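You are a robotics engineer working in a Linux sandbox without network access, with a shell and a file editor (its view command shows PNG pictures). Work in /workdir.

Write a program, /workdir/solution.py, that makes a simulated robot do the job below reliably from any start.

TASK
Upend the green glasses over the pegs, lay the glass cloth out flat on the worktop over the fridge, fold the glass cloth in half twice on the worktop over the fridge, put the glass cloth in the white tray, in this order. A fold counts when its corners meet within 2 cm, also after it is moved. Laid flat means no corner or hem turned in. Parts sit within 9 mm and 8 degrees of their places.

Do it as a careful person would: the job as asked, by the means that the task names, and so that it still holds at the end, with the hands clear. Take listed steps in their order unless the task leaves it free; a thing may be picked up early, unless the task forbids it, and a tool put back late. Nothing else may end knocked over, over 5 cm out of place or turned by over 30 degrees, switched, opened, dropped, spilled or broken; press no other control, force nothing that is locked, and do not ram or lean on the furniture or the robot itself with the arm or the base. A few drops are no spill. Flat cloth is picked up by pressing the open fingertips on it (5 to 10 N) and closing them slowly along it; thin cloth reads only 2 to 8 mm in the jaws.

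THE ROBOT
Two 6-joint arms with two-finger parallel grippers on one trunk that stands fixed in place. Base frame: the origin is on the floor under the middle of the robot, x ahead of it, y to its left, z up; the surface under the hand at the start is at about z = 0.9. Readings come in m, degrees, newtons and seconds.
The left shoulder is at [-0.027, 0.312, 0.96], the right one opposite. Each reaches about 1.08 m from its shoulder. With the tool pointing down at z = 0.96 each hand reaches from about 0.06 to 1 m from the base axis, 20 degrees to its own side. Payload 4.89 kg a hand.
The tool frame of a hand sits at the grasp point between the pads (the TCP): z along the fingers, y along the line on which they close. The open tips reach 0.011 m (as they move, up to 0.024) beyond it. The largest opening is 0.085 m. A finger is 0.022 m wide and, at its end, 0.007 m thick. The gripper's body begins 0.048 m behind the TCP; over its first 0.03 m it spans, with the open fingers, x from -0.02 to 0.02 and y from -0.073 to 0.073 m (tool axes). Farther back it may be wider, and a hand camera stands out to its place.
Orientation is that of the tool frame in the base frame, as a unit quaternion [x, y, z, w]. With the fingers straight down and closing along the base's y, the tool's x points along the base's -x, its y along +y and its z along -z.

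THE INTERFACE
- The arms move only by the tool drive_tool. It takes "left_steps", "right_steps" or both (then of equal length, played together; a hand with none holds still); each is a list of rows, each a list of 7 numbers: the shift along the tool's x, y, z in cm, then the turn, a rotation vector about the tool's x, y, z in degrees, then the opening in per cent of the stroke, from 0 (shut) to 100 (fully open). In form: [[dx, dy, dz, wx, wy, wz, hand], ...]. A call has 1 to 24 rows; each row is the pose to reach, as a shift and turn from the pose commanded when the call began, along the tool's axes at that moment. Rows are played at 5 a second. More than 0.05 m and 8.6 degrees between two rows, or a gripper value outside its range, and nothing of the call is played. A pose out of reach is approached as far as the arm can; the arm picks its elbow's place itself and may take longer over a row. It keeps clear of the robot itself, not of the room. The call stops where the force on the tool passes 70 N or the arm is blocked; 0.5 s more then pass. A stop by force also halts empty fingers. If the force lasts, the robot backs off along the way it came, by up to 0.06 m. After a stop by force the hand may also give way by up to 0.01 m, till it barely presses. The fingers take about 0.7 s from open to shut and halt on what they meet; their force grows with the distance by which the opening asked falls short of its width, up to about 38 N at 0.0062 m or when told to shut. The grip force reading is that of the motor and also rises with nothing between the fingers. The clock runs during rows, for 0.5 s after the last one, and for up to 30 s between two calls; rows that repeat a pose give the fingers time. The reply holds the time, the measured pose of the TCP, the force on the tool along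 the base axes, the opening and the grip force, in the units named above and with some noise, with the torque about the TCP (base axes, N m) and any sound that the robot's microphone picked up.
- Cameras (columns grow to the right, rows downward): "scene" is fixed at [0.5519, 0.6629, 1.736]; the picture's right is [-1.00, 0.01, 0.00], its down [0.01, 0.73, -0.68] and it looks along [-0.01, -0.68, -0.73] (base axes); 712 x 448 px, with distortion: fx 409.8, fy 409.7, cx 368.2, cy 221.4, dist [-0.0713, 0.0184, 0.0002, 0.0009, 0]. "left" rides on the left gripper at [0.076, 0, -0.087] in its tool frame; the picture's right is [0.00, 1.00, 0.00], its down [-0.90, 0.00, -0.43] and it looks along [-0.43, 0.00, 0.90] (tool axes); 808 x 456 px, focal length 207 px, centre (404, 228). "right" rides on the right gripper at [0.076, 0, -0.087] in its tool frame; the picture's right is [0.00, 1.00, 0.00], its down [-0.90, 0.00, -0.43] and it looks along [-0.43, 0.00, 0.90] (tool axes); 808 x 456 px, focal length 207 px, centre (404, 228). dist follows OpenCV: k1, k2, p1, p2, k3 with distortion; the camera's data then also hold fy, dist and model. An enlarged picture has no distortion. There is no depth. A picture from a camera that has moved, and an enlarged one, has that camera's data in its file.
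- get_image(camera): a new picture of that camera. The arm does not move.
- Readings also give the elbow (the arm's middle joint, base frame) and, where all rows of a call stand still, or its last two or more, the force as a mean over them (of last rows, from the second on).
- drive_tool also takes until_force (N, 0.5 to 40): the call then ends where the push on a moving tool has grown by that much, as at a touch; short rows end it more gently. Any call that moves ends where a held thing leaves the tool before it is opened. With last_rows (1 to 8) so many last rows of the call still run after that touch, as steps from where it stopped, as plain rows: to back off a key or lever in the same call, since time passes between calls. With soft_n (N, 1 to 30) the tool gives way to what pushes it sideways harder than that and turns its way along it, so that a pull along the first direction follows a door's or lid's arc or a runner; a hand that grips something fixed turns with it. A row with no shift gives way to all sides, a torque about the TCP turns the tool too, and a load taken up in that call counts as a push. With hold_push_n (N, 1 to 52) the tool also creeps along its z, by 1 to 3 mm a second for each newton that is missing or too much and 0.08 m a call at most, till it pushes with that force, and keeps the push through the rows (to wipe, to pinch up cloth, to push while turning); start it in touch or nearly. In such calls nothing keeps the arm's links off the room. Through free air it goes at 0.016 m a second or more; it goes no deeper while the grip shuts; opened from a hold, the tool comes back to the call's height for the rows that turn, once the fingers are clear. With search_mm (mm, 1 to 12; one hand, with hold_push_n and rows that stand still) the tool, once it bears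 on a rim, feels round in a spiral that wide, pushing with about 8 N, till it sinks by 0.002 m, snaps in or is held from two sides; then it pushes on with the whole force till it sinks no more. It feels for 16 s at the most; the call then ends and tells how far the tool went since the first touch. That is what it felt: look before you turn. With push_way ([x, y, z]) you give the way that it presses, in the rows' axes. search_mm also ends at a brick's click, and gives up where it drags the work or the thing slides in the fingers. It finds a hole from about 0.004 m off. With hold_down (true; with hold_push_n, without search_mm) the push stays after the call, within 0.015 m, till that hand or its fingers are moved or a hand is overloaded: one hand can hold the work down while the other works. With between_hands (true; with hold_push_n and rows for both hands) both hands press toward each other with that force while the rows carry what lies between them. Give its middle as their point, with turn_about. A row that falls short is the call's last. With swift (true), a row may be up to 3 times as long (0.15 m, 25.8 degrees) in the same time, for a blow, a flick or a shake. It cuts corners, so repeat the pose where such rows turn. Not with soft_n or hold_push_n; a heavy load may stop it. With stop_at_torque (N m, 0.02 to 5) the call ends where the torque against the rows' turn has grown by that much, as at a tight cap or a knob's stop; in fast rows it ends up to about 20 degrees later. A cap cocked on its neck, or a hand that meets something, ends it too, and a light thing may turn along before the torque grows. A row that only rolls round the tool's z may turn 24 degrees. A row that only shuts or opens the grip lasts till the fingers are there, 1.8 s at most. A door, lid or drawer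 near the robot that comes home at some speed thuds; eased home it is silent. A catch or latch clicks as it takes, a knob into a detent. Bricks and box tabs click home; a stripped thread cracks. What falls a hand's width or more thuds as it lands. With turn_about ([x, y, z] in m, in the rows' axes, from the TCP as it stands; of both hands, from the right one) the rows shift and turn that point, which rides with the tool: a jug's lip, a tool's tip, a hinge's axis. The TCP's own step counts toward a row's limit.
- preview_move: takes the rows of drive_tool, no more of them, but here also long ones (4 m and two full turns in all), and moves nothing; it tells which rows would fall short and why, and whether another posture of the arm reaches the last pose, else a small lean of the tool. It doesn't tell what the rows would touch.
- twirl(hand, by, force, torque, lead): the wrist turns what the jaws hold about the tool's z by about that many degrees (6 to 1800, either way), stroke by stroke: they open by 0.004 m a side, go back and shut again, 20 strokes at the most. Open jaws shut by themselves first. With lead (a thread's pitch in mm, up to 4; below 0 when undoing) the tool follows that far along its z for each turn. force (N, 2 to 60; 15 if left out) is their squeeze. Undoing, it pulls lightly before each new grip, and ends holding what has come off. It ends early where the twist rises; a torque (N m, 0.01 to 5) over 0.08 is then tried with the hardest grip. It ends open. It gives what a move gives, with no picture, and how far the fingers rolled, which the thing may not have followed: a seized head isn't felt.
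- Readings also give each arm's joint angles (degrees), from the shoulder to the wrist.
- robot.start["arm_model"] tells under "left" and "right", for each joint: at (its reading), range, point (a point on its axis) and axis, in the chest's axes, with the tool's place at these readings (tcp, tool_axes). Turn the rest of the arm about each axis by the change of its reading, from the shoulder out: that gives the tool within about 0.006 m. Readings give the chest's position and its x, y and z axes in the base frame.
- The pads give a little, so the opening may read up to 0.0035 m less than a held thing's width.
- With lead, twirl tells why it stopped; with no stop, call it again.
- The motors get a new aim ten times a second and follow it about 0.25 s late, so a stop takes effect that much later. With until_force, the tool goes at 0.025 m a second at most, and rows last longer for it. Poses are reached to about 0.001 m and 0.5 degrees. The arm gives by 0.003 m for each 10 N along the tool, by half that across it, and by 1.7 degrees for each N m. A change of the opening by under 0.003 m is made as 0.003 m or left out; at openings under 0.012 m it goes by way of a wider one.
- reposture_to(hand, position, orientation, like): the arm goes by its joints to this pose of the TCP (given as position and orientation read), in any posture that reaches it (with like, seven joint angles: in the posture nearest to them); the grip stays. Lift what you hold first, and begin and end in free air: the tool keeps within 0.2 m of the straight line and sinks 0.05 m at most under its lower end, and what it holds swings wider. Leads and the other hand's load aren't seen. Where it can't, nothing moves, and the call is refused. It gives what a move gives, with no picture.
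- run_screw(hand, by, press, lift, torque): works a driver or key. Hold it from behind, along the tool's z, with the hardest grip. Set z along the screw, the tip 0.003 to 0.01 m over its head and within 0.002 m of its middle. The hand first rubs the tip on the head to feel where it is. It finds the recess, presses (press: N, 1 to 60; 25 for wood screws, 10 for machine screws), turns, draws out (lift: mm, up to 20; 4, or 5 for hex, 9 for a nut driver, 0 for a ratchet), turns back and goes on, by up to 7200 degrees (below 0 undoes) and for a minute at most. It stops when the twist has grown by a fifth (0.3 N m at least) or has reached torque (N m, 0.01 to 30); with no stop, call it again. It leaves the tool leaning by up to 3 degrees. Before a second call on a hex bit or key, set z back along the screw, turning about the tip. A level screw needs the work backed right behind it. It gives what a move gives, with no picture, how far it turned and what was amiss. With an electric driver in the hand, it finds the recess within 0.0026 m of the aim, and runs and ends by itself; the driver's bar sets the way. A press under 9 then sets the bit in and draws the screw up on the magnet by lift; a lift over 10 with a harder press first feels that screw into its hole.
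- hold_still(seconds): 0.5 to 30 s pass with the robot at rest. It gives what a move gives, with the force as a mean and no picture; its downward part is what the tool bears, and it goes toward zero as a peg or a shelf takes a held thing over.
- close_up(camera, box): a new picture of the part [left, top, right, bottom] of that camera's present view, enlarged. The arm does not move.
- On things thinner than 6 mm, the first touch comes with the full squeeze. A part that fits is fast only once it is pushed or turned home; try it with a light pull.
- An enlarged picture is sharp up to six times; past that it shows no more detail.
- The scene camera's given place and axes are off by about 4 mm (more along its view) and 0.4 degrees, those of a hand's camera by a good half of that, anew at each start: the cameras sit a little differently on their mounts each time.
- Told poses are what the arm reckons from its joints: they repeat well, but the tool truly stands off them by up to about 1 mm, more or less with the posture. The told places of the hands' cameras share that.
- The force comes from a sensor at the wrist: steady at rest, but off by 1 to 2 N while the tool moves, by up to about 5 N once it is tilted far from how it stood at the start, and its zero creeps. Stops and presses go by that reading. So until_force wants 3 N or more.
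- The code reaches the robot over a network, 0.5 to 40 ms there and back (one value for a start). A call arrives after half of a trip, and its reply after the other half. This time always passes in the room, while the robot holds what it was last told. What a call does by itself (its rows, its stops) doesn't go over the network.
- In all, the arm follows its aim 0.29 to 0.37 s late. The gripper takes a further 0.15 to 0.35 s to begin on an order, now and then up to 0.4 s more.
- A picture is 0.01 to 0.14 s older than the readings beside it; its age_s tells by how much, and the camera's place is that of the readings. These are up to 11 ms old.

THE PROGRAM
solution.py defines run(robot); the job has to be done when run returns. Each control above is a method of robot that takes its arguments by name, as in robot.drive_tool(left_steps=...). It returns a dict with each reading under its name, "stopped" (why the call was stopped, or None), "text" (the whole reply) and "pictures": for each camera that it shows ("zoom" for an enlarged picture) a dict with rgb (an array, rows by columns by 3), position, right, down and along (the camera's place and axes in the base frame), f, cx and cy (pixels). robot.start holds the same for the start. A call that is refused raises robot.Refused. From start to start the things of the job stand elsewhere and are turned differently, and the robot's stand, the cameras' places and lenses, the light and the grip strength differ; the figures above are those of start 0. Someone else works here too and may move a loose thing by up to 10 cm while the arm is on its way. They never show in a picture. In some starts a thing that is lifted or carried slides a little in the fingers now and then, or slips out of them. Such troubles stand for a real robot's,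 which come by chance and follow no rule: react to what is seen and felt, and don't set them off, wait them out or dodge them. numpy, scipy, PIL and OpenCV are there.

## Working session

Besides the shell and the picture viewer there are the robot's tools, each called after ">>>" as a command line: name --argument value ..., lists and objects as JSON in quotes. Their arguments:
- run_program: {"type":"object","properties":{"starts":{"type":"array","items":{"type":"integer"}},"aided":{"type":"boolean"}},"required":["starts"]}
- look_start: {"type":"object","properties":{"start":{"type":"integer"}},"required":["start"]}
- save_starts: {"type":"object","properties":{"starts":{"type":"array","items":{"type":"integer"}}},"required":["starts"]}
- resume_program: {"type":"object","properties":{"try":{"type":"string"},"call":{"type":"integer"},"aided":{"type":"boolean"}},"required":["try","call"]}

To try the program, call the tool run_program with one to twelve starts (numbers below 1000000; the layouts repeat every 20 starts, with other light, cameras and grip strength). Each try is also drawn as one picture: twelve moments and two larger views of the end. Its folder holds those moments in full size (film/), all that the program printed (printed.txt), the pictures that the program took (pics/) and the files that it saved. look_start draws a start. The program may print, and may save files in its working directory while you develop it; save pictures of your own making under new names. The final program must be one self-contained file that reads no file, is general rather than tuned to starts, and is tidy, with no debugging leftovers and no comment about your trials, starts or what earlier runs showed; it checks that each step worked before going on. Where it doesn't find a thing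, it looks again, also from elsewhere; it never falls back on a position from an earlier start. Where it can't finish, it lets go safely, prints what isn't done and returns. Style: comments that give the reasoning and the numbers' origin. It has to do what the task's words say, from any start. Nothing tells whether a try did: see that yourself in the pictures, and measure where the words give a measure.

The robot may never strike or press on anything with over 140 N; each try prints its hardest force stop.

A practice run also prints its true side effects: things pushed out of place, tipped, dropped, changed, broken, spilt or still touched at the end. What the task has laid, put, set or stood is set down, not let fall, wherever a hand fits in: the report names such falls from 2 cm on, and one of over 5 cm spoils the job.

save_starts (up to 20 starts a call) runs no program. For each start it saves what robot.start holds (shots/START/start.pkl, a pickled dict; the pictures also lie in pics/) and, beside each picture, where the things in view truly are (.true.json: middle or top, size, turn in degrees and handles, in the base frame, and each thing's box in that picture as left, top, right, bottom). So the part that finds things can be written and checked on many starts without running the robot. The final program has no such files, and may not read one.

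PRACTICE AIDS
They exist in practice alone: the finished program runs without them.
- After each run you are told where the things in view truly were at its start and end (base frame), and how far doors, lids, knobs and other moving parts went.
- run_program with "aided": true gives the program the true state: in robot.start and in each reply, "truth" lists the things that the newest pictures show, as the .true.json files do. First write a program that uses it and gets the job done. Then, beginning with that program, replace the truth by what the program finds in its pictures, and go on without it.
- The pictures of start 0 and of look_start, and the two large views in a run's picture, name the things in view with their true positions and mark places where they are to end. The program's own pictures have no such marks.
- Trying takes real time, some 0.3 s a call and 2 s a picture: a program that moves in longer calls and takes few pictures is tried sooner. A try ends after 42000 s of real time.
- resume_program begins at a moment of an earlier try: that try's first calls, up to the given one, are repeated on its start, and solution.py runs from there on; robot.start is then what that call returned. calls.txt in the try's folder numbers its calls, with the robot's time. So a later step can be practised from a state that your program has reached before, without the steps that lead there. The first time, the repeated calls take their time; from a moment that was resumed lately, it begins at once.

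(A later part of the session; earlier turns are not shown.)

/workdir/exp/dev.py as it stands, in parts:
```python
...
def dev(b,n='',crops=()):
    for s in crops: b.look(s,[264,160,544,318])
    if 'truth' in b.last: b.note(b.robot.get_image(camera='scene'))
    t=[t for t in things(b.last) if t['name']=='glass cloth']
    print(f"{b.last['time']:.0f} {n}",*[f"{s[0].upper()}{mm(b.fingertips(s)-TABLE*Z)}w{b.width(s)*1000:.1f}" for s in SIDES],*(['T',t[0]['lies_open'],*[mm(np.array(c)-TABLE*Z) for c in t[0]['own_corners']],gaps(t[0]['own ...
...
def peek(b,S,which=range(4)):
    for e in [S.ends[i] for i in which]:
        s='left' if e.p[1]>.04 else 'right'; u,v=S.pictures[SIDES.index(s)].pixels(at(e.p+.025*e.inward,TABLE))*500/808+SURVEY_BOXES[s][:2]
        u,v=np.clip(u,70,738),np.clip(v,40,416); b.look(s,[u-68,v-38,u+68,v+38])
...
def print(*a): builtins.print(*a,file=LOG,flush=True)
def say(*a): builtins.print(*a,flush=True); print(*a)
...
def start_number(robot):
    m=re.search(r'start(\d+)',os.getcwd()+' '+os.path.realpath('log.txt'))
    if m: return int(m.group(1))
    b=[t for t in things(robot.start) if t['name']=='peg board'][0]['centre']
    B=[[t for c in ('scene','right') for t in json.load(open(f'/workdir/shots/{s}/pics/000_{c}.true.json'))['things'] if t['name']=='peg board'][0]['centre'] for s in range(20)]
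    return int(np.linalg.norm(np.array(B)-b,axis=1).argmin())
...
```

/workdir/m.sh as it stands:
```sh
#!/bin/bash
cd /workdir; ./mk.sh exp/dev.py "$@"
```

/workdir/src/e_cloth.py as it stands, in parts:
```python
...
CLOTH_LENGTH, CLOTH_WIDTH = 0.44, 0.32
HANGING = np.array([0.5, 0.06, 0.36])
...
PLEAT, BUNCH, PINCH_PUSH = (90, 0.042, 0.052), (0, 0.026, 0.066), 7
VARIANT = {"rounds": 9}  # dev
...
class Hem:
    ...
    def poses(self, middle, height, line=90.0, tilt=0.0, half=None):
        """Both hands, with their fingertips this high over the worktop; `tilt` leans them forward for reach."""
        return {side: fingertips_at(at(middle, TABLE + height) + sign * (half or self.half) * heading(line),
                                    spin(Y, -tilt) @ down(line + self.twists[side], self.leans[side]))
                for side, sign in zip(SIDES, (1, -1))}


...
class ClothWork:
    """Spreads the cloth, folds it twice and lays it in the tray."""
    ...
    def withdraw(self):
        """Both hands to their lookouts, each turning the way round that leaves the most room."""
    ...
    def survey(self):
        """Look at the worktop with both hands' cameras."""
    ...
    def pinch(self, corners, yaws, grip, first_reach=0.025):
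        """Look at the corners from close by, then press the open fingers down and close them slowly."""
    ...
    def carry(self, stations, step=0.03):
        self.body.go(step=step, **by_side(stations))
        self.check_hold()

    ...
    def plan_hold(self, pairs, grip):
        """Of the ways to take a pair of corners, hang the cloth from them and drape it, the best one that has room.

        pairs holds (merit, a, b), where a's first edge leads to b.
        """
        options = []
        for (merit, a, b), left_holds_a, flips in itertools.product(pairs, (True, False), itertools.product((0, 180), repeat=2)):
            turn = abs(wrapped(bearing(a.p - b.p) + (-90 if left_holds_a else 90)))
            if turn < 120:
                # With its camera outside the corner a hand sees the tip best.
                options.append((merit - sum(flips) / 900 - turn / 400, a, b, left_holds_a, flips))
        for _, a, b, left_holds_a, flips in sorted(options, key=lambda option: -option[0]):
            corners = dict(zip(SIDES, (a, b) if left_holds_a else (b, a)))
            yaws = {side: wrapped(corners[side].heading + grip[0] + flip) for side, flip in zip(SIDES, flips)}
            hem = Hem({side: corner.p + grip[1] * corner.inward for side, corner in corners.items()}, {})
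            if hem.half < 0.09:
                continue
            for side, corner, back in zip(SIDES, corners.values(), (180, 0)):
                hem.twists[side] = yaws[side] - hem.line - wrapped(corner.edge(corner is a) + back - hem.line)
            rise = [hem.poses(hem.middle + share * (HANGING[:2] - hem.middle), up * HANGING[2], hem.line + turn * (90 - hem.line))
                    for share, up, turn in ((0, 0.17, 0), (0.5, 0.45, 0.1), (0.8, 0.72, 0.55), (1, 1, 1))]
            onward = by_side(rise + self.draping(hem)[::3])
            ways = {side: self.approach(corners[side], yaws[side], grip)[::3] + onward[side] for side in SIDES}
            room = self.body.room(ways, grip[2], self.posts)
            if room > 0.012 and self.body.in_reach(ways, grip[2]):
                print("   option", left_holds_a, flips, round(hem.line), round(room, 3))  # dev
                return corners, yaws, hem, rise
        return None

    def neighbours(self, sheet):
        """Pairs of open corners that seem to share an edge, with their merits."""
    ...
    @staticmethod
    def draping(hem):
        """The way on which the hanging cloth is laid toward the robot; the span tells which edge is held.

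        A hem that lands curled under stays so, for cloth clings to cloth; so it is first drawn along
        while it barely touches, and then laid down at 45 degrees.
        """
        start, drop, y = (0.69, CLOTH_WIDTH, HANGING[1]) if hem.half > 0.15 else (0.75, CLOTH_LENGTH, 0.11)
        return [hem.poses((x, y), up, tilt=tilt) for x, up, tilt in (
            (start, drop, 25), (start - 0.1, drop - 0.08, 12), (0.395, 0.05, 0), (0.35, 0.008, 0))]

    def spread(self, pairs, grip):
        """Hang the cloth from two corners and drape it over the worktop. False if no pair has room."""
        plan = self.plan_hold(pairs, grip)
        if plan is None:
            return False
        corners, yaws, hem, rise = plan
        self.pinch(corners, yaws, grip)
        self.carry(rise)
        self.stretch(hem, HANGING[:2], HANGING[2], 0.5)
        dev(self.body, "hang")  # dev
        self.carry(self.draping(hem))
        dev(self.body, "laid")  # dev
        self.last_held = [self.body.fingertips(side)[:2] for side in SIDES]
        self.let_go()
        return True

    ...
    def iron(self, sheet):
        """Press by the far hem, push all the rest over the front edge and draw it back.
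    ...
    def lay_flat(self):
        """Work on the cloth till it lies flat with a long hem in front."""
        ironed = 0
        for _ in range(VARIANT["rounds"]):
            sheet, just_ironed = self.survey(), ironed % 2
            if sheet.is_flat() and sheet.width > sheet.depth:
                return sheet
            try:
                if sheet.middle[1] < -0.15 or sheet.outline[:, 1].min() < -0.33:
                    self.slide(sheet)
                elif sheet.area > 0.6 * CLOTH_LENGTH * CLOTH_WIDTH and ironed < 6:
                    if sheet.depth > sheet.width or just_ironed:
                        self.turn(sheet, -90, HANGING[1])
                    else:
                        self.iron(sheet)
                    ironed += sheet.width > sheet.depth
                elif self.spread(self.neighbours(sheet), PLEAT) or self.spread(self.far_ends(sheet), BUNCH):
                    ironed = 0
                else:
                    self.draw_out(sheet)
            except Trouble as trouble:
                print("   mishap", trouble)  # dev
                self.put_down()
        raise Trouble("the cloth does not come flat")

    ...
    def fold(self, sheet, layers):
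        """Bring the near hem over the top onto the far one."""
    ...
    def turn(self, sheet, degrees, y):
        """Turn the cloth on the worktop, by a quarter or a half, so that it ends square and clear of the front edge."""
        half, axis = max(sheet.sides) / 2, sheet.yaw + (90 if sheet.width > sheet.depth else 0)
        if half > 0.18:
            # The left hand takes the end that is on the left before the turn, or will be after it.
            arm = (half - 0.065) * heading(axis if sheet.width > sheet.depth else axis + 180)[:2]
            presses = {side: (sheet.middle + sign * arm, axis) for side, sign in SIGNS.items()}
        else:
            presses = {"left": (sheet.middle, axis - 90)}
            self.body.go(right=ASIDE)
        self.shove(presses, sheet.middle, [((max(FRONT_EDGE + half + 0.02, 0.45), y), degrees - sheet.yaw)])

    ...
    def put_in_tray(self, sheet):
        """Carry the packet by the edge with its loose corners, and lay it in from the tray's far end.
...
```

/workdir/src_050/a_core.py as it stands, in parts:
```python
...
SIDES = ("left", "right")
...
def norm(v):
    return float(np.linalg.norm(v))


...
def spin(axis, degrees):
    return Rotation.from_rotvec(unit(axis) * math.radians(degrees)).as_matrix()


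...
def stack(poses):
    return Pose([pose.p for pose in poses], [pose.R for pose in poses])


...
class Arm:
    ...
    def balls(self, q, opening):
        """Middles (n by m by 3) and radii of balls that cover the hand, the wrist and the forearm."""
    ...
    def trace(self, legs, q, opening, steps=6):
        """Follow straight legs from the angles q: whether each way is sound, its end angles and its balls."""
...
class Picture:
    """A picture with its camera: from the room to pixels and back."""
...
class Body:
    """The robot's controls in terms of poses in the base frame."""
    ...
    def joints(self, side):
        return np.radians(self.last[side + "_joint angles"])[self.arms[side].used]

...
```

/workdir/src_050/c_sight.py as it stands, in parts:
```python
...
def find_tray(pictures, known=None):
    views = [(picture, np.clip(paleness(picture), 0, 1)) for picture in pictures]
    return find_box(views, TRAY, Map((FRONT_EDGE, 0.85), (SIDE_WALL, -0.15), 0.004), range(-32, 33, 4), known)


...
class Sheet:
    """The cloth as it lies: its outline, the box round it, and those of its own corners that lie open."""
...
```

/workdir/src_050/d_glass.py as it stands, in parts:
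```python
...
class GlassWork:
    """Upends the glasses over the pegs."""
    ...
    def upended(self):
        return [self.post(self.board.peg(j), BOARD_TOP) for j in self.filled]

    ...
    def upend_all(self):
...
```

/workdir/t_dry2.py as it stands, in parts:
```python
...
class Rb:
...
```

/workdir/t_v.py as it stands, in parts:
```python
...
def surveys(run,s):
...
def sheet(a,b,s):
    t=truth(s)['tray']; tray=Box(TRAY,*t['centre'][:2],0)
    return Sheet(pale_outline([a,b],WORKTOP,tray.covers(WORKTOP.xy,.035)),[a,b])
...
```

```bash
cd /workdir && sed -i 's/self.turn(sheet, -90, HANGING\[1\])/self.turn(sheet, -90, 0.1)/; s/max(FRONT_EDGE + half + 0.02, 0.45)/max(FRONT_EDGE + half + 0.015, 0.45)/' src/e_cloth.py && cat > t_dry3.py <<'EOF'
from t_dry2 import *
def fake(mid,yaw,w,d):
    c=[np.array(mid)+ (spin(Z,yaw)@np.array([sx*d/2,sy*w/2,0]))[:2] for sx,sy in((-1,1),(-1,-1),(1,-1),(1,1))]
    o=np.concatenate([np.linspace(c[i],c[(i+1)%4],300,endpoint=False) for i in range(4)])
    return Sheet(o,[])
class Rb2(Rb):
    least=1
    def drive_tool(s,**k):
        out=Rb.drive_tool(s,**k)
        J={side:np.radians(out.get(side+'_joint angles',s.B.last[side+'_joint angles']))[s.B.arms[side].used][None] for side in SIDES}
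        (l,lr),(r,rr)=[s.B.arms[side].balls(J[side],.085) for side in SIDES]
        g=(np.linalg.norm(l[0][:,None]-r[0][None],axis=-1)-lr[:,None]-rr[None]).min(); s.least=min(s.least,g)
        return out
def fresh():
    R=Rb2(); B=R.B=Body(R); W=ClothWork(B,None,[]); W.withdraw(); B.look=lambda *a:None; W.sharpened=lambda c,p,r:c; W.stretch=lambda *a:None; R.least=1
    return R,B,W
if __name__=='__main__':
  for name,f in [('iron',lambda W:W.iron(fake((.46,.07),8,.44,.29))),('turn1',lambda W:W.turn(fake((.51,.06),0,.44,.32),-90,.1)),('turn2',lambda W:W.turn(fake((.53,.1),3,.32,.44),-90,.1)),('turn3',lambda W:W.turn(fake((.53,.1),-30,.32,.44),-90,.1)),('turn4',lambda W:W.turn(fake((.53,.1),30,.32,.44),-90,.1))]:
    R,B,W=fresh(); print(name); f(W); W.withdraw(); print('  least',round(R.least,3))
  for s in (32,35):
    n,a,b=surveys(42,s)[1]; S=sheet(a,b,s%20); R,B,W=fresh()
    print(s,W.spread(W.neighbours(S),PLEAT)); W.withdraw(); print(R.least)
EOF
python3 t_dry3.py
```

```text
iron
  least 0.196
turn1
  least 0.114
turn2
  least 0.124
turn3
  least 0.143
turn4
  least 0.074
32 False
0.2873164647930096
35 False
0.2873164647930096
```

```bash
cd /workdir && cat t_v.py | head -40; cat > /tmp/a.py <<'EOF'
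import sys; sys.path.insert(0,'/workdir')
from t_dry3 import *
n,a,b=surveys(50,45)[1]; S=sheet(a,b,5); R,B,W=fresh()
print(len(S.corners),len(W.neighbours(S)))
old=B.room
def room(ways,o,p):
    r=old(ways,o,p)
    bad=[(side,i) for side in SIDES for i in range(len(ways[side])) if not B.arms[side].trace([stack([w]) for w in ways[side][:i+1]],B.joints(side),o,steps=4)[0][0]]
    print(round(r,3),bad); return r
B.room=room
print(W.spread(W.neighbours(S),PLEAT))
EOF
python3 /tmp/a.py
```

```text
from tools import *
import re
def surveys(run,s):
    F=[f for f in sorted(glob.glob(f'runs/{run:03d}_start{s}/pics/*_zoom.png'),key=lambda f:int(f.split('/')[-1].split('_')[0]))]
    out=[]
    for a,b in zip(F,F[1:]):
        na,nb=[int(f.split('/')[-1].split('_')[0]) for f in (a,b)]
        if nb==na+1:
            pa,pb=load(a),load(b)
            if pa.p[1]>0.15 and pb.p[1]<0 and pa.K[0,0]<400 and pb.K[0,0]<400:
                for p,side in ((pa,0),(pb,1)):
                    R=down(); h=Pose(p.p-R@np.array([.076,0,-.087]),R); balls=hand_balls(0); p.hide(h.p+balls[:,:3]@h.R.T,balls[:,3]+.006)
                out.append((na,pa,pb))
    return out
def sheet(a,b,s):
    t=truth(s)['tray']; tray=Box(TRAY,*t['centre'][:2],0)
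    return Sheet(pale_outline([a,b],WORKTOP,tray.covers(WORKTOP.xy,.035)),[a,b])
def view(a,b,S=None,x=(.3,.84),y=(-.2,.39),k=1000,ym=.1):
    im=np.hstack([plan(b,*x,y[0],ym,k=k),plan(a,*x,ym,y[1],k=k)])
    if S:
        for c in S.corners: cv2.circle(im,(int((c.p[1]-y[0])*k),int((c.p[0]-x[0])*k)),10,(255,0,0),1)
    return im
if __name__=='__main__':
    rows=[]
    for s,i in ((1,2),(5,2),(13,2),(14,2),(5,4),(13,5)):
        n,a,b=surveys(37,s)[i]; S=sheet(a,b,s); print(s,n,round(S.area/.1408,3),len(S.corners),S.is_flat())
        im=view(a,b,S,x=(.3,.78)); cv2.putText(im,f's{s} #{n}',(4,14),0,.5,(0,255,255),1); rows.append(im)
    cv2.imwrite('v/a.png',np.vstack([np.hstack(rows[:3]),np.hstack(rows[3:])]))
3 4
-1.0 [('right', 0), ('right', 1), ('right', 2), ('right', 3), ('right', 4), ('right', 5), ('right', 6), ('right', 7)]
-1.0 [('right', 6), ('right', 7)]
-1.0 [('right', 0), ('right', 1), ('right', 2), ('right', 3), ('right', 4), ('right', 5), ('right', 6), ('right', 7)]
-1.0 [('right', 6), ('right', 7)]
-1.0 [('right', 0), ('right', 1), ('right', 2), ('right', 3), ('right', 4), ('right', 5), ('right', 6), ('right', 7)]
-1.0 [('right', 6), ('right', 7)]
-1.0 [('right', 0), ('right', 1), ('right', 2), ('right', 3), ('right', 4), ('right', 5), ('right', 6), ('right', 7)]
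-1.0 [('right', 6), ('right', 7)]
-1.0 [('right', 0), ('right', 1), ('right', 2), ('right', 3), ('right', 4), ('right', 5), ('right', 6), ('right', 7)]
-1.0 [('right', 6), ('right', 7)]
-1.0 [('left', 2), ('left', 3), ('left', 4), ('left', 5), ('left', 6), ('left', 7), ('right', 0), ('right', 1), ('right', 2), ('right', 3), ('right', 4), ('right', 5), ('right', 6), ('right', 7)]
-1.0 [('left', 2), ('left', 3), ('left', 4), ('left', 5), ('left', 6), ('left', 7), ('right', 6), ('right', 7)]
False
```

```bash
cd /workdir && cat > /tmp/a.py <<'EOF'
import sys; sys.path.insert(0,'/workdir')
from t_dry3 import *
R,B,W=fresh()
n,a,b=surveys(50,45)[1]; S=sheet(a,b,5)
ClothWork.draping=staticmethod(lambda hem:[hem.poses((.5,.06),.3)]*4)
corners,yaws,hem,rise=W.plan_hold(W.neighbours(S),PLEAT); print(hem.twists,hem.half)
W.pinch(corners,yaws,PLEAT); W.carry(rise)
for half,up,y in ((.175,.32,.06),(.175,.32,.03),(.12,.44,.11),(.12,.44,.06)):
  hem.half=half
  for x in (.62,.65,.68,.71,.74):
    out=[]
    for tilt in (0,10,20,30,40,50):
        P=hem.poses((x,y),up,tilt=tilt); r=[]
        for side in SIDES:
            ok,q,_=B.arms[side].trace([stack([P[side]])],B.joints(side),0); r.append(f"{np.degrees(q[0,2]):.0f}/{np.degrees(q[0,4]):.0f}{'' if ok[0] else '!'}")
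        out.append(' '.join(r))
    print(half,up,y,x,' | '.join(out))
EOF
python3 /tmp/a.py
```

```text
   option False (0, 180) 40 0.095
{'left': -138.5425486914493, 'right': -46.98215635939911} 0.10706539819890025
0.175 0.32 0.06 0.62 60/90 50/90 | 71/91 62/93 | 82/92 73/96 | 92/93 83/100 | 101/95 93/104 | 109/96 101/108
0.175 0.32 0.06 0.65 54/90 42/90 | 67/91 57/93 | 78/92 69/96 | 88/93 80/100 | 98/94 89/103 | 106/96 97/107
0.175 0.32 0.06 0.68 47/90 34/90 | 61/91 51/93 | 73/92 64/96 | 84/93 75/99 | 94/94 85/103 | 102/95 94/106
0.175 0.32 0.06 0.71 39/90 22/90 | 55/91 44/93 | 68/92 59/96 | 80/93 71/99 | 90/94 81/102 | 98/95 90/105
0.175 0.32 0.06 0.74 28/90 -22/90! | 48/91 35/93 | 63/92 53/95 | 75/93 66/98 | 86/94 77/101 | 94/95 86/104
0.175 0.32 0.03 0.62 58/90 53/90 | 70/92 65/93 | 80/93 76/95 | 90/95 86/99 | 99/97 95/102 | 107/99 103/105
0.175 0.32 0.03 0.65 52/90 46/90 | 65/91 60/92 | 76/93 72/95 | 87/95 82/98 | 96/97 92/101 | 104/99 100/104
0.175 0.32 0.03 0.68 45/90 38/90 | 59/91 54/92 | 72/93 67/95 | 82/95 78/98 | 92/96 88/101 | 101/98 96/104
0.175 0.32 0.03 0.71 36/90 28/90 | 53/91 47/92 | 67/93 62/95 | 78/94 74/97 | 88/96 84/100 | 97/98 92/103
0.175 0.32 0.03 0.74 25/90 9/90! | 46/91 40/92 | 61/93 56/94 | 73/94 69/97 | 84/96 79/100 | 93/97 88/102
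0.12 0.44 0.11 0.62 22/90 6/90! | 43/91 11/94! | 58/92 30/99 | 71/94 48/105 | 82/95 61/110 | 92/97 72/116
0.12 0.44 0.11 0.65 -15/90! 18/90! | 36/91 -20/94! | 53/92 20/99 | 67/93 42/104 | 78/95 57/109 | 88/96 68/115
0.12 0.44 0.11 0.68 13/90! 7/90! | 27/91 -1/94! | 47/92 8/99! | 62/93 36/104 | 74/94 52/109 | 85/96 64/113
0.12 0.44 0.11 0.71 -21/90! 3/90! | 11/91! 21/94! | 41/92 -7/98! | 57/93 28/103 | 70/94 47/108 | 81/95 60/112
0.12 0.44 0.11 0.74 15/90! 23/90! | -23/91! 12/94! | 32/92 12/98! | 52/93 15/102! | 66/94 40/107 | 77/95 55/111
0.12 0.44 0.06 0.62 10/90! 21/90! | 38/92 15/94! | 54/94 40/98 | 67/97 55/103 | 79/99 67/108 | 88/102 78/112
0.12 0.44 0.06 0.65 -22/90! 14/90! | 30/92 -21/94! | 49/94 33/98 | 63/96 50/102 | 75/99 64/107 | 85/101 74/111
0.12 0.44 0.06 0.68 -4/90! -20/90! | 19/92 19/94! | 43/94 23/97 | 59/96 45/102 | 71/98 59/106 | 82/101 71/110
0.12 0.44 0.06 0.71 19/90! 10/90! | -20/92! 5/93! | 36/94 3/97! | 53/96 38/101 | 67/98 54/105 | 78/100 66/109
0.12 0.44 0.06 0.74 6/90! 10/90! | 6/92! 21/93! | 26/93 3/97! | 47/95 30/101 | 62/97 49/104 | 73/99 62/108
```

```bash
cd /workdir && python3 - <<'EOF'
p='src/e_cloth.py'; s=open(p).read()
s=s.replace('''    def draping(hem):''','''    def draping(hem, half):''')
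s=s.replace('''        start, drop, y = (0.69, CLOTH_WIDTH, HANGING[1]) if hem.half > 0.15 else (0.75, CLOTH_LENGTH, 0.11)
        return [hem.poses((x, y), up, tilt=tilt) for x, up, tilt in (
            (start, drop, 25), (start - 0.1, drop - 0.08, 12), (0.395, 0.05, 0), (0.35, 0.008, 0))]
''','''        start, y, drop, lean = (0.69, HANGING[1], CLOTH_WIDTH, 20) if half > 0.15 else (0.73, 0.1, CLOTH_LENGTH, 42)
        return [hem.poses((x, y), up, tilt=tilt, half=half) for x, up, tilt in (
            (start, drop, lean), (start - 0.1, drop - 0.08, lean / 2), (0.395, 0.05, 0), (0.35, 0.008, 0))]
''')
s=s.replace("self.draping(hem)[::3]","self.draping(hem, 0.175)[::3]").replace("self.carry(self.draping(hem))","self.carry(self.draping(hem, hem.half))")
open(p,'w').write(s)
EOF
python3 t_dry3.py | tail -8
cat > exp/e36.py <<'EOF'
import traceback
def run(robot):
    b=Body(robot); G=GlassWork(b); n=start_number(robot); VARIANT['rounds']=10
    tray=find_tray([Picture(robot.start['pictures']['right'])])
    try:
        G.upend_all(); print('filled',len(G.filled),len(G.standing))
        W=ClothWork(b,tray,G.upended())
        print('== flat'); S=W.lay_flat()
        print('== fold1'); W.fold(S,1); S=W.survey(); peek(b,S,(2,3)); W.turn(S,-90,.06); S=W.survey()
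        print('== fold2'); W.fold(S,2); S=W.survey(); peek(b,S,(2,3))
        print('== tray'); W.turn(S,180 if S.depth>S.width else -90,-.03); S=W.survey(); W.put_in_tray(S)
    except Exception as e:
        say('TROUBLE',repr(e)[:100],round(b.last['time'])); print(traceback.format_exc()[-900:]); print(b.last['text'][:300]); dev(b,'trouble')
EOF
./m.sh exp/e36.py
```

```text
turn4
  least 0.074
   option False (0, 180) 37 0.093
32 True
0.10232761057979278
   option False (0, 180) 40 0.096
35 True
0.09151477731232391
```

>>> run_program --starts '[60,61,62,63,64,65,66,67,68,69,70,71]' --aided true

```text
start 60: the program ran to its end; ended at 544 s after 332 calls; force stops 0; side effects: none; picture: runs/051_start60/film.png
truly, at the start (base frame, m): peg board middle [0.861, -0.254, 0.947], turned -72.0 degrees; green juice glass middle [0.638, -0.128, 0.97], turned -93.0 degrees; green juice glass middle [0.671, -0.285, 0.97], turned -112.0 degrees; green juice glass middle [0.689, -0.37, 0.97], turned -83.0 degrees; green juice glass middle [0.68, -0.442, 0.97], turned -90.0 degrees; green juice glass middle [0.675, -0.522, 0.97], turned -99.0 degrees; glass cloth middle [0.473, -0.271, 0.916], its own corners [[0.364, -0.347, 0.901], [0.594, -0.361, 0.903], [0.588, -0.199, 0.901], [0.357, -0.215, 0.901]], 28% lying open; worktop over the fridge top [0.57, 0.06, 0.9], turned -90.0 degrees; cloth tray top [0.454, -0.483, 0.904], turned -1.0 degrees; white tray middle [0.454, -0.483, 0.915], turned -1.0 degrees
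truly, at the end (base frame, m): peg board middle [0.861, -0.254, 0.947], turned -72.0 degrees; green juice glass middle [0.865, -0.254, 0.986], turned -158.0 degrees; green juice glass middle [0.843, -0.186, 0.986], turned -129.0 degrees; green juice glass middle [0.887, -0.32, 0.986], turned 152.0 degrees; green juice glass middle [0.909, -0.387, 0.986], turned 179.0 degrees; green juice glass middle [0.823, -0.119, 0.986], turned 160.0 degrees; glass cloth middle [0.497, 0.064, 0.903], its own corners [[0.277, -0.022, 0.904], [0.704, -0.003, 0.921], [0.715, 0.0, 0.901], [0.276, 0.01, 0.893]], 53% lying open; worktop over the fridge top [0.57, 0.06, 0.9], turned -90.0 degrees; cloth tray top [0.454, -0.483, 0.904], turned -1.0 degrees
truly, parts that move: kitchen scale tare button slides from 0 (shut) to 2 (open) mm: -0 at the start, -0 to -0 on the way, -0 at the end; fridge wall switch turns from 0 (shut) to 14 (open) degrees: -0 at the start, -0 to -0 on the way, -0 at the end; kettle switch turns from 0 (shut) to 14 (open) degrees: 0 at the start, 0 to 0 on the way, 0 at the end
TROUBLE Trouble("the hem does not lie over the worktop's edge") 544

start 61: the program ran to its end; ended at 587 s after 350 calls; force stops 0; side effects: none; picture: runs/051_start61/film.png
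truly, at the start (base frame, m): peg board middle [0.844, -0.355, 0.947], turned -86.0 degrees; green juice glass middle [0.727, -0.176, 0.97], turned -108.0 degrees; green juice glass middle [0.656, -0.282, 0.97], turned -66.0 degrees; green juice glass middle [0.716, -0.363, 0.97], turned -56.0 degrees; green juice glass middle [0.658, -0.448, 0.97], turned -85.0 degrees; green juice glass middle [0.699, -0.54, 0.97], turned -74.0 degrees; glass cloth middle [0.473, -0.271, 0.916], its own corners [[0.364, -0.347, 0.901], [0.594, -0.361, 0.903], [0.588, -0.199, 0.901], [0.357, -0.215, 0.901]], 28% lying open; worktop over the fridge top [0.57, 0.06, 0.9], turned -90.0 degrees; cloth tray top [0.477, -0.482, 0.904], turned 2.0 degrees; white tray middle [0.477, -0.482, 0.915], turned 2.0 degrees
truly, at the end (base frame, m): peg board middle [0.844, -0.355, 0.947], turned -86.0 degrees; green juice glass middle [0.839, -0.285, 0.986], turned -143.0 degrees; green juice glass middle [0.834, -0.216, 0.986], turned 176.0 degrees; green juice glass middle [0.858, -0.496, 0.986], turned -174.0 degrees; green juice glass middle [0.85, -0.425, 0.986], turned 155.0 degrees; green juice glass middle [0.846, -0.355, 0.986], turned 103.0 degrees; glass cloth middle [0.466, -0.507, 0.913], its own corners [[0.356, -0.396, 0.907], [0.403, -0.448, 0.905], [0.391, -0.472, 0.905], [0.453, -0.563, 0.942]], 26% lying open; worktop over the fridge top [0.57, 0.06, 0.9], turned -90.0 degrees; cloth tray top [0.476, -0.482, 0.904], turned 2.0 degrees; white tray middle [0.476, -0.482, 0.915], turned 2.0 degrees; small wine glass middle [0.62, 0.495, 0.976], turned -90.0 degrees
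truly, parts that move: kitchen scale tare button slides from 0 (shut) to 2 (open) mm: -0 at the start, -0 to -0 on the way, -0 at the end; fridge wall switch turns from 0 (shut) to 14 (open) degrees: -0 at the start, -0 to -0 on the way, -0 at the end; kettle switch turns from 0 (shut) to 14 (open) degrees: 0 at the start, 0 to 0 on the way, 0 at the end

start 62: the program ran to its end; ended at 589 s after 358 calls; force stops 0; side effects: none; picture: runs/051_start62/film.png
truly, at the start (base frame, m): peg board middle [0.879, -0.278, 0.947], turned -88.0 degrees; green juice glass middle [0.625, -0.199, 0.97], turned -111.0 degrees; green juice glass middle [0.644, -0.282, 0.97], turned -70.0 degrees; green juice glass middle [0.738, -0.367, 0.97], turned -104.0 degrees; green juice glass middle [0.681, -0.446, 0.97], turned -92.0 degrees; green juice glass middle [0.687, -0.52, 0.97], turned -72.0 degrees; glass cloth middle [0.473, -0.271, 0.916], its own corners [[0.364, -0.347, 0.901], [0.594, -0.36, 0.903], [0.588, -0.198, 0.901], [0.357, -0.215, 0.901]], 28% lying open; worktop over the fridge top [0.57, 0.06, 0.9], turned -90.0 degrees; cloth tray top [0.485, -0.486, 0.904], turned 4.0 degrees; white tray middle [0.485, -0.486, 0.915], turned 4.0 degrees
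truly, at the end (base frame, m): peg board middle [0.879, -0.278, 0.947], turned -88.0 degrees; green juice glass middle [0.882, -0.35, 0.986], turned 170.0 degrees; green juice glass middle [0.879, -0.28, 0.986], turned -180.0 degrees; green juice glass middle [0.887, -0.421, 0.986], turned -96.0 degrees; green juice glass middle [0.876, -0.141, 0.986], turned -148.0 degrees; green juice glass middle [0.877, -0.21, 0.986], turned -97.0 degrees; glass cloth middle [0.461, -0.497, 0.909], its own corners [[0.362, -0.408, 0.905], [0.361, -0.429, 0.908], [0.364, -0.416, 0.905], [0.359, -0.437, 0.911]], 26% lying open; worktop over the fridge top [0.57, 0.06, 0.9], turned -90.0 degrees; cloth tray top [0.485, -0.486, 0.904], turned 4.0 degrees; white tray middle [0.485, -0.486, 0.915], turned 4.0 degrees; small wine glass middle [0.62, 0.495, 0.976], turned -90.0 degrees
truly, parts that move: kitchen scale tare button slides from 0 (shut) to 2 (open) mm: -0 at the start, -0 to -0 on the way, -0 at the end; fridge wall switch turns from 0 (shut) to 14 (open) degrees: -0 at the start, -0 to -0 on the way, -0 at the end; kettle switch turns from 0 (shut) to 14 (open) degrees: 0 at the start, 0 to 0 on the way, 0 at the end

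start 63: the program ran to its end; ended at 601 s after 348 calls; force stops 0; side effects: none; picture: runs/051_start63/film.png
truly, at the start (base frame, m): peg board middle [0.872, -0.247, 0.947], turned -78.0 degrees; green juice glass middle [0.712, -0.091, 0.97], turned -89.0 degrees; green juice glass middle [0.641, -0.271, 0.97], turned -94.0 degrees; green juice glass middle [0.694, -0.336, 0.97], turned -87.0 degrees; green juice glass middle [0.719, -0.447, 0.97], turned -81.0 degrees; green juice glass middle [0.706, -0.533, 0.97], turned -79.0 degrees; glass cloth middle [0.473, -0.271, 0.916], its own corners [[0.364, -0.347, 0.901], [0.594, -0.361, 0.903], [0.588, -0.199, 0.901], [0.357, -0.215, 0.901]], 28% lying open; worktop over the fridge top [0.57, 0.06, 0.9], turned -90.0 degrees; cloth tray top [0.494, -0.49, 0.904], turned -1.0 degrees; white tray middle [0.494, -0.49, 0.915], turned -1.0 degrees
truly, at the end (base frame, m): peg board middle [0.872, -0.247, 0.947], turned -78.0 degrees; green juice glass middle [0.899, -0.389, 0.986], turned -92.0 degrees; green juice glass middle [0.87, -0.252, 0.986], turned 174.0 degrees; green juice glass middle [0.856, -0.183, 0.986], turned -153.0 degrees; green juice glass middle [0.886, -0.32, 0.986], turned 122.0 degrees; green juice glass middle [0.842, -0.114, 0.986], turned 129.0 degrees; glass cloth middle [0.476, -0.489, 0.909], its own corners [[0.369, -0.411, 0.906], [0.382, -0.416, 0.907], [0.374, -0.41, 0.905], [0.375, -0.419, 0.91]], 25% lying open; worktop over the fridge top [0.57, 0.06, 0.9], turned -90.0 degrees; cloth tray top [0.494, -0.49, 0.904], turned -1.0 degrees; white tray middle [0.494, -0.49, 0.915], turned -1.0 degrees; small wine glass middle [0.62, 0.495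, 0.976], turned -90.0 degrees
truly, parts that move: fridge wall switch turns from 0 (shut) to 14 (open) degrees: -0 at the start, -0 to -0 on the way, -0 at the end; kitchen scale tare button slides from 0 (shut) to 2 (open) mm: -0 at the start, -0 to -0 on the way, -0 at the end; kettle switch turns from 0 (shut) to 14 (open) degrees: 0 at the start, 0 to 0 on the way, 0 at the end

start 64: the program ran to its end; ended at 476 s after 278 calls; force stops 0; side effects: none; picture: runs/051_start64/film.png
truly, at the start (base frame, m): peg board middle [0.8, -0.303, 0.947], turned -80.0 degrees; green juice glass middle [0.633, -0.139, 0.97], turned -89.0 degrees; green juice glass middle [0.636, -0.252, 0.97], turned -70.0 degrees; green juice glass middle [0.644, -0.331, 0.97], turned -106.0 degrees; green juice glass middle [0.671, -0.432, 0.97], turned -98.0 degrees; green juice glass middle [0.706, -0.538, 0.97], turned -93.0 degrees; glass cloth middle [0.473, -0.271, 0.916], its own corners [[0.364, -0.347, 0.901], [0.594, -0.36, 0.903], [0.588, -0.198, 0.901], [0.357, -0.215, 0.901]], 28% lying open; worktop over the fridge top [0.57, 0.06, 0.9], turned -90.0 degrees; cloth tray top [0.488, -0.484, 0.904], turned 3.0 degrees; white tray middle [0.488, -0.484, 0.915], turned 3.0 degrees
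truly, at the end (base frame, m): peg board middle [0.8, -0.303, 0.947], turned -80.0 degrees; green juice glass middle [0.812, -0.371, 0.986], turned -172.0 degrees; green juice glass middle [0.822, -0.439, 0.986], turned 154.0 degrees; green juice glass middle [0.787, -0.235, 0.986], turned -155.0 degrees; green juice glass middle [0.798, -0.302, 0.986], turned -112.0 degrees; green juice glass middle [0.774, -0.163, 0.986], turned -166.0 degrees; glass cloth middle [0.508, 0.047, 0.902], its own corners [[0.286, -0.036, 0.909], [0.723, -0.012, 0.903], [0.728, -0.016, 0.901], [0.29, -0.032, 0.901]], 51% lying open; worktop over the fridge top [0.57, 0.06, 0.9], turned -90.0 degrees; cloth tray top [0.488, -0.484, 0.904], turned 3.0 degrees
truly, parts that move: kitchen scale tare button slides from 0 (shut) to 2 (open) mm: -0 at the start, -0 to -0 on the way, -0 at the end; fridge wall switch turns from 0 (shut) to 14 (open) degrees: -0 at the start, -0 to -0 on the way, -0 at the end; kettle switch turns from 0 (shut) to 14 (open) degrees: 0 at the start, 0 to 0 on the way, 0 at the end
TROUBLE Trouble("the hem does not lie over the worktop's edge") 476

start 65: the program ran to its end; ended at 677 s after 410 calls; force stops 0; side effects: none; picture: runs/051_start65/film.png
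truly, at the start (base frame, m): peg board middle [0.778, -0.285, 0.947], turned -85.0 degrees; green juice glass middle [0.666, -0.119, 0.97], turned -74.0 degrees; green juice glass middle [0.677, -0.292, 0.97], turned -89.0 degrees; green juice glass middle [0.66, -0.365, 0.97], turned -89.0 degrees; green juice glass middle [0.667, -0.444, 0.97], turned -97.0 degrees; green juice glass middle [0.699, -0.557, 0.97], turned -88.0 degrees; glass cloth middle [0.473, -0.271, 0.916], its own corners [[0.364, -0.347, 0.901], [0.594, -0.361, 0.903], [0.588, -0.199, 0.901], [0.357, -0.215, 0.901]], 28% lying open; worktop over the fridge top [0.57, 0.06, 0.9], turned -90.0 degrees; cloth tray top [0.481, -0.485, 0.904], turned 0.0 degrees; white tray middle [0.481, -0.485, 0.915], turned 0.0 degrees
truly, at the end (base frame, m): peg board middle [0.778, -0.285, 0.947], turned -85.0 degrees; green juice glass middle [0.779, -0.358, 0.986], turned 174.0 degrees; green juice glass middle [0.773, -0.288, 0.986], turned -90.0 degrees; green juice glass middle [0.784, -0.427, 0.986], turned 160.0 degrees; green juice glass middle [0.762, -0.149, 0.986], turned -123.0 degrees; green juice glass middle [0.767, -0.217, 0.986], turned 97.0 degrees; glass cloth middle [0.454, -0.492, 0.912], its own corners [[0.356, -0.409, 0.908], [0.366, -0.408, 0.908], [0.359, -0.403, 0.905], [0.369, -0.418, 0.911]], 25% lying open; worktop over the fridge top [0.57, 0.06, 0.9], turned -90.0 degrees; cloth tray top [0.48, -0.485, 0.904], turned 0.0 degrees; white tray middle [0.48, -0.485, 0.915], turned 0.0 degrees; small wine glass middle [0.62, 0.495, 0.976], turned -90.0 degrees
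truly, parts that move: kitchen scale tare button slides from 0 (shut) to 2 (open) mm: -0 at the start, -0 to -0 on the way, -0 at the end; fridge wall switch turns from 0 (shut) to 14 (open) degrees: -0 at the start, -0 to -0 on the way, -0 at the end; kettle switch turns from 0 (shut) to 14 (open) degrees: 0 at the start, 0 to 0 on the way, 0 at the end

start 66: the program ran to its end; ended at 588 s after 348 calls; force stops 0; side effects: none; picture: runs/051_start66/film.png
truly, at the start (base frame, m): peg board middle [0.842, -0.25, 0.947], turned -95.0 degrees; green juice glass middle [0.573, -0.118, 0.97], turned -103.0 degrees; green juice glass middle [0.634, -0.285, 0.97], turned -99.0 degrees; green juice glass middle [0.738, -0.34, 0.97], turned -130.0 degrees; green juice glass middle [0.707, -0.425, 0.97], turned -96.0 degrees; green juice glass middle [0.742, -0.53, 0.97], turned -116.0 degrees; glass cloth middle [0.473, -0.271, 0.916], its own corners [[0.364, -0.347, 0.901], [0.594, -0.36, 0.903], [0.588, -0.198, 0.901], [0.357, -0.215, 0.901]], 28% lying open; worktop over the fridge top [0.57, 0.06, 0.9], turned -90.0 degrees; cloth tray top [0.48, -0.478, 0.904], turned 2.0 degrees; white tray middle [0.48, -0.478, 0.915], turned 2.0 degrees
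truly, at the end (base frame, m): peg board middle [0.842, -0.25, 0.947], turned -95.0 degrees; green juice glass middle [0.837, -0.319, 0.986], turned 3.0 degrees; green juice glass middle [0.858, -0.114, 0.986], turned -80.0 degrees; green juice glass middle [0.852, -0.181, 0.986], turned 59.0 degrees; green juice glass middle [0.845, -0.254, 0.986], turned -35.0 degrees; green juice glass middle [0.831, -0.393, 0.986], turned -134.0 degrees; glass cloth middle [0.467, -0.486, 0.909], its own corners [[0.354, -0.414, 0.911], [0.382, -0.401, 0.906], [0.366, -0.405, 0.905], [0.377, -0.407, 0.914]], 26% lying open; worktop over the fridge top [0.57, 0.06, 0.9], turned -90.0 degrees; cloth tray top [0.479, -0.478, 0.904], turned 2.0 degrees; white tray middle [0.479, -0.478, 0.915], turned 2.0 degrees; small wine glass middle [0.62, 0.495, 0.976], turned -90.0 degrees
truly, parts that move: kitchen scale tare button slides from 0 (shut) to 2 (open) mm: -0 at the start, -0 to -0 on the way, -0 at the end; fridge wall switch turns from 0 (shut) to 14 (open) degrees: -0 at the start, -0 to -0 on the way, -0 at the end; kettle switch turns from 0 (shut) to 14 (open) degrees: 0 at the start, 0 to 0 on the way, 0 at the end

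start 67: the program ran to its end; ended at 574 s after 348 calls; force stops 0; side effects: none; picture: runs/051_start67/film.png
truly, at the start (base frame, m): peg board middle [0.789, -0.341, 0.947], turned -89.0 degrees; green juice glass middle [0.657, -0.084, 0.97], turned -127.0 degrees; green juice glass middle [0.692, -0.269, 0.97], turned -107.0 degrees; green juice glass middle [0.696, -0.351, 0.97], turned -88.0 degrees; green juice glass middle [0.704, -0.444, 0.97], turned -85.0 degrees; green juice glass middle [0.676, -0.528, 0.97], turned -77.0 degrees; glass cloth middle [0.473, -0.271, 0.916], its own corners [[0.364, -0.347, 0.901], [0.594, -0.361, 0.903], [0.588, -0.199, 0.901], [0.357, -0.215, 0.901]], 28% lying open; worktop over the fridge top [0.57, 0.06, 0.9], turned -90.0 degrees; cloth tray top [0.496, -0.486, 0.904], turned 0.0 degrees; white tray middle [0.496, -0.486, 0.915], turned 0.0 degrees
truly, at the end (base frame, m): peg board middle [0.789, -0.341, 0.947], turned -89.0 degrees; green juice glass middle [0.79, -0.485, 0.986], turned -113.0 degrees; green juice glass middle [0.787, -0.412, 0.986], turned 137.0 degrees; green juice glass middle [0.785, -0.205, 0.986], turned -92.0 degrees; green juice glass middle [0.785, -0.343, 0.986], turned -165.0 degrees; green juice glass middle [0.784, -0.271, 0.986], turned 100.0 degrees; glass cloth middle [0.477, -0.507, 0.916], its own corners [[0.364, -0.399, 0.91], [0.435, -0.495, 0.905], [0.428, -0.516, 0.905], [0.372, -0.423, 0.91]], 25% lying open; worktop over the fridge top [0.57, 0.06, 0.9], turned -90.0 degrees; cloth tray top [0.492, -0.485, 0.904], turned 1.0 degrees; white tray middle [0.492, -0.485, 0.915], turned 1.0 degrees
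truly, parts that move: fridge wall switch turns from 0 (shut) to 14 (open) degrees: -0 at the start, -0 to -0 on the way, -0 at the end; kitchen scale tare button slides from 0 (shut) to 2 (open) mm: -0 at the start, -0 to -0 on the way, -0 at the end

start 68: the program ran to its end; ended at 600 s after 350 calls; force stops 0; side effects: none; picture: runs/051_start68/film.png
truly, at the start (base frame, m): peg board middle [0.878, -0.253, 0.947], turned -71.0 degrees; green juice glass middle [0.691, -0.169, 0.97], turned -112.0 degrees; green juice glass middle [0.734, -0.26, 0.97], turned -104.0 degrees; green juice glass middle [0.724, -0.355, 0.97], turned -76.0 degrees; green juice glass middle [0.701, -0.437, 0.97], turned -95.0 degrees; green juice glass middle [0.667, -0.529, 0.97], turned -84.0 degrees; glass cloth middle [0.473, -0.271, 0.916], its own corners [[0.364, -0.347, 0.901], [0.594, -0.361, 0.903], [0.588, -0.199, 0.901], [0.357, -0.215, 0.901]], 28% lying open; worktop over the fridge top [0.57, 0.06, 0.9], turned -90.0 degrees; cloth tray top [0.484, -0.485, 0.904], turned 3.0 degrees; white tray middle [0.484, -0.485, 0.915], turned 3.0 degrees
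truly, at the end (base frame, m): peg board middle [0.878, -0.253, 0.947], turned -71.0 degrees; green juice glass middle [0.92, -0.384, 0.986], turned -89.0 degrees; green juice glass middle [0.877, -0.251, 0.986], turned -135.0 degrees; green juice glass middle [0.899, -0.317, 0.986], turned -134.0 degrees; green juice glass middle [0.856, -0.186, 0.986], turned 165.0 degrees; green juice glass middle [0.834, -0.121, 0.986], turned 135.0 degrees; glass cloth middle [0.458, -0.493, 0.91], its own corners [[0.361, -0.404, 0.914], [0.365, -0.41, 0.912], [0.362, -0.407, 0.905], [0.359, -0.43, 0.911]], 26% lying open; worktop over the fridge top [0.57, 0.06, 0.9], turned -90.0 degrees; cloth tray top [0.484, -0.485, 0.904], turned 3.0 degrees; white tray middle [0.484, -0.485, 0.915], turned 3.0 degrees; small wine glass middle [0.62, 0.495, 0.976], turned -90.0 degrees
truly, parts that move: fridge wall switch turns from 0 (shut) to 14 (open) degrees: -0 at the start, -0 to -0 on the way, -0 at the end; kitchen scale tare button slides from 0 (shut) to 2 (open) mm: -0 at the start, -0 to -0 on the way, -0 at the end; kettle switch turns from 0 (shut) to 14 (open) degrees: 0 at the start, 0 to 0 on the way, 0 at the end

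start 69: the program ran to its end; ended at 693 s after 383 calls; force stops 0; side effects: none; picture: runs/051_start69/film.png
truly, at the start (base frame, m): peg board middle [0.872, -0.307, 0.947], turned -106.0 degrees; green juice glass middle [0.566, -0.104, 0.97], turned -55.0 degrees; green juice glass middle [0.739, -0.254, 0.97], turned -87.0 degrees; green juice glass middle [0.713, -0.361, 0.97], turned -125.0 degrees; green juice glass middle [0.716, -0.438, 0.97], turned -89.0 degrees; green juice glass middle [0.696, -0.531, 0.97], turned -107.0 degrees; glass cloth middle [0.473, -0.271, 0.916], its own corners [[0.364, -0.347, 0.901], [0.594, -0.361, 0.903], [0.588, -0.199, 0.901], [0.357, -0.215, 0.901]], 28% lying open; worktop over the fridge top [0.57, 0.06, 0.9], turned -90.0 degrees; cloth tray top [0.48, -0.494, 0.904], turned 0.0 degrees; white tray middle [0.48, -0.494, 0.915], turned 0.0 degrees
truly, at the end (base frame, m): peg board middle [0.872, -0.307, 0.947], turned -106.0 degrees; green juice glass middle [0.874, -0.307, 0.986], turned -64.0 degrees; green juice glass middle [0.836, -0.445, 0.986], turned 167.0 degrees; green juice glass middle [0.894, -0.241, 0.986], turned 34.0 degrees; green juice glass middle [0.907, -0.172, 0.986], turned -168.0 degrees; green juice glass middle [0.858, -0.377, 0.986], turned -142.0 degrees; glass cloth middle [0.385, 0.038, 0.906], its own corners [[0.303, 0.284, 0.901], [0.518, -0.033, 0.901], [0.339, -0.186, 0.901], [0.547, 0.11, 0.901]], 48% lying open; worktop over the fridge top [0.57, 0.06, 0.9], turned -90.0 degrees; cloth tray top [0.48, -0.494, 0.904], turned 0.0 degrees; small wine glass middle [0.62, 0.495, 0.976], turned -90.0 degrees; teaspoon middle [0.65, 0.415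, 0.907], turned -4.0 degrees; white tray middle [0.48, -0.494, 0.915], turned 0.0 degrees
truly, parts that move: kitchen scale tare button slides from 0 (shut) to 2 (open) mm: -0 at the start, -0 to -0 on the way, -0 at the end; fridge wall switch turns from 0 (shut) to 14 (open) degrees: -0 at the start, -0 to -0 on the way, -0 at the end
glass: the right hand holds no glass
glass: the right hand holds no glass
glass: the right hand holds no glass
TROUBLE Trouble('the cloth does not come flat') 692

start 70: the program ran to its end; ended at 603 s after 363 calls; force stops 0; side effects: none; picture: runs/051_start70/film.png
truly, at the start (base frame, m): peg board middle [0.865, -0.294, 0.947], turned -70.0 degrees; green juice glass middle [0.641, -0.114, 0.97], turned -64.0 degrees; green juice glass middle [0.642, -0.263, 0.97], turned -109.0 degrees; green juice glass middle [0.711, -0.337, 0.97], turned -89.0 degrees; green juice glass middle [0.715, -0.406, 0.97], turned -101.0 degrees; green juice glass middle [0.67, -0.508, 0.97], turned -129.0 degrees; glass cloth middle [0.473, -0.271, 0.916], its own corners [[0.364, -0.347, 0.901], [0.594, -0.361, 0.903], [0.588, -0.199, 0.901], [0.357, -0.215, 0.901]], 28% lying open; worktop over the fridge top [0.57, 0.06, 0.9], turned -90.0 degrees; cloth tray top [0.471, -0.481, 0.904], turned 0.0 degrees; white tray middle [0.471, -0.481, 0.915], turned 0.0 degrees
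truly, at the end (base frame, m): peg board middle [0.865, -0.294, 0.947], turned -70.0 degrees; green juice glass middle [0.839, -0.233, 0.986], turned -177.0 degrees; green juice glass middle [0.816, -0.168, 0.986], turned -135.0 degrees; green juice glass middle [0.863, -0.299, 0.986], turned -150.0 degrees; green juice glass middle [0.915, -0.429, 0.986], turned 174.0 degrees; green juice glass middle [0.889, -0.364, 0.986], turned -164.0 degrees; glass cloth middle [0.468, -0.488, 0.909], its own corners [[0.356, -0.405, 0.905], [0.371, -0.408, 0.906], [0.37, -0.412, 0.905], [0.369, -0.423, 0.911]], 26% lying open; worktop over the fridge top [0.57, 0.06, 0.9], turned -90.0 degrees; cloth tray top [0.471, -0.481, 0.904], turned 1.0 degrees; white tray middle [0.471, -0.481, 0.915], turned 1.0 degrees; small wine glass middle [0.62, 0.495, 0.976], turned -90.0 degrees
truly, parts that move: kitchen scale tare button slides from 0 (shut) to 2 (open) mm: -0 at the start, -0 to -0 on the way, -0 at the end; fridge wall switch turns from 0 (shut) to 14 (open) degrees: -0 at the start, -0 to -0 on the way, -0 at the end; kettle switch turns from 0 (shut) to 14 (open) degrees: 0 at the start, 0 to 0 on the way, 0 at the end

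start 71: the program ran to its end; ended at 612 s after 376 calls; force stops 0; side effects: none; picture: runs/051_start71/film.png
truly, at the start (base frame, m): peg board middle [0.834, -0.344, 0.947], turned -92.0 degrees; green juice glass middle [0.662, -0.16, 0.97], turned -101.0 degrees; green juice glass middle [0.689, -0.271, 0.97], turned -104.0 degrees; green juice glass middle [0.657, -0.339, 0.97], turned -89.0 degrees; green juice glass middle [0.727, -0.347, 0.97], turned -86.0 degrees; green juice glass middle [0.73, -0.499, 0.97], turned -121.0 degrees; glass cloth middle [0.473, -0.271, 0.916], its own corners [[0.364, -0.347, 0.901], [0.594, -0.36, 0.903], [0.588, -0.198, 0.901], [0.357, -0.215, 0.901]], 28% lying open; worktop over the fridge top [0.57, 0.06, 0.9], turned -90.0 degrees; cloth tray top [0.491, -0.493, 0.904], turned -2.0 degrees; white tray middle [0.491, -0.493, 0.915], turned -2.0 degrees
truly, at the end (base frame, m): peg board middle [0.834, -0.344, 0.947], turned -92.0 degrees; green juice glass middle [0.829, -0.416, 0.986], turned -168.0 degrees; green juice glass middle [0.838, -0.207, 0.986], turned 12.0 degrees; green juice glass middle [0.833, -0.344, 0.986], turned -29.0 degrees; green juice glass middle [0.836, -0.272, 0.986], turned -28.0 degrees; green juice glass middle [0.827, -0.486, 0.986], turned -164.0 degrees; glass cloth middle [0.483, -0.491, 0.909], its own corners [[0.382, -0.406, 0.909], [0.381, -0.412, 0.907], [0.381, -0.41, 0.905], [0.383, -0.43, 0.913]], 27% lying open; worktop over the fridge top [0.57, 0.06, 0.9], turned -90.0 degrees; cloth tray top [0.491, -0.493, 0.904], turned -2.0 degrees; white tray middle [0.491, -0.493, 0.915], turned -2.0 degrees; small wine glass middle [0.62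, 0.495, 0.976], turned -90.0 degrees
truly, parts that move: kitchen scale tare button slides from 0 (shut) to 2 (open) mm: -0 at the start, -0 to -0 on the way, -0 at the end; fridge wall switch turns from 0 (shut) to 14 (open) degrees: -0 at the start, -0 to -0 on the way, -0 at the end; kettle switch turns from 0 (shut) to 14 (open) degrees: 0 at the start, 0 to 0 on the way, 0 at the end
glass: the right hand holds no glass
glass: the right hand holds no glass
```

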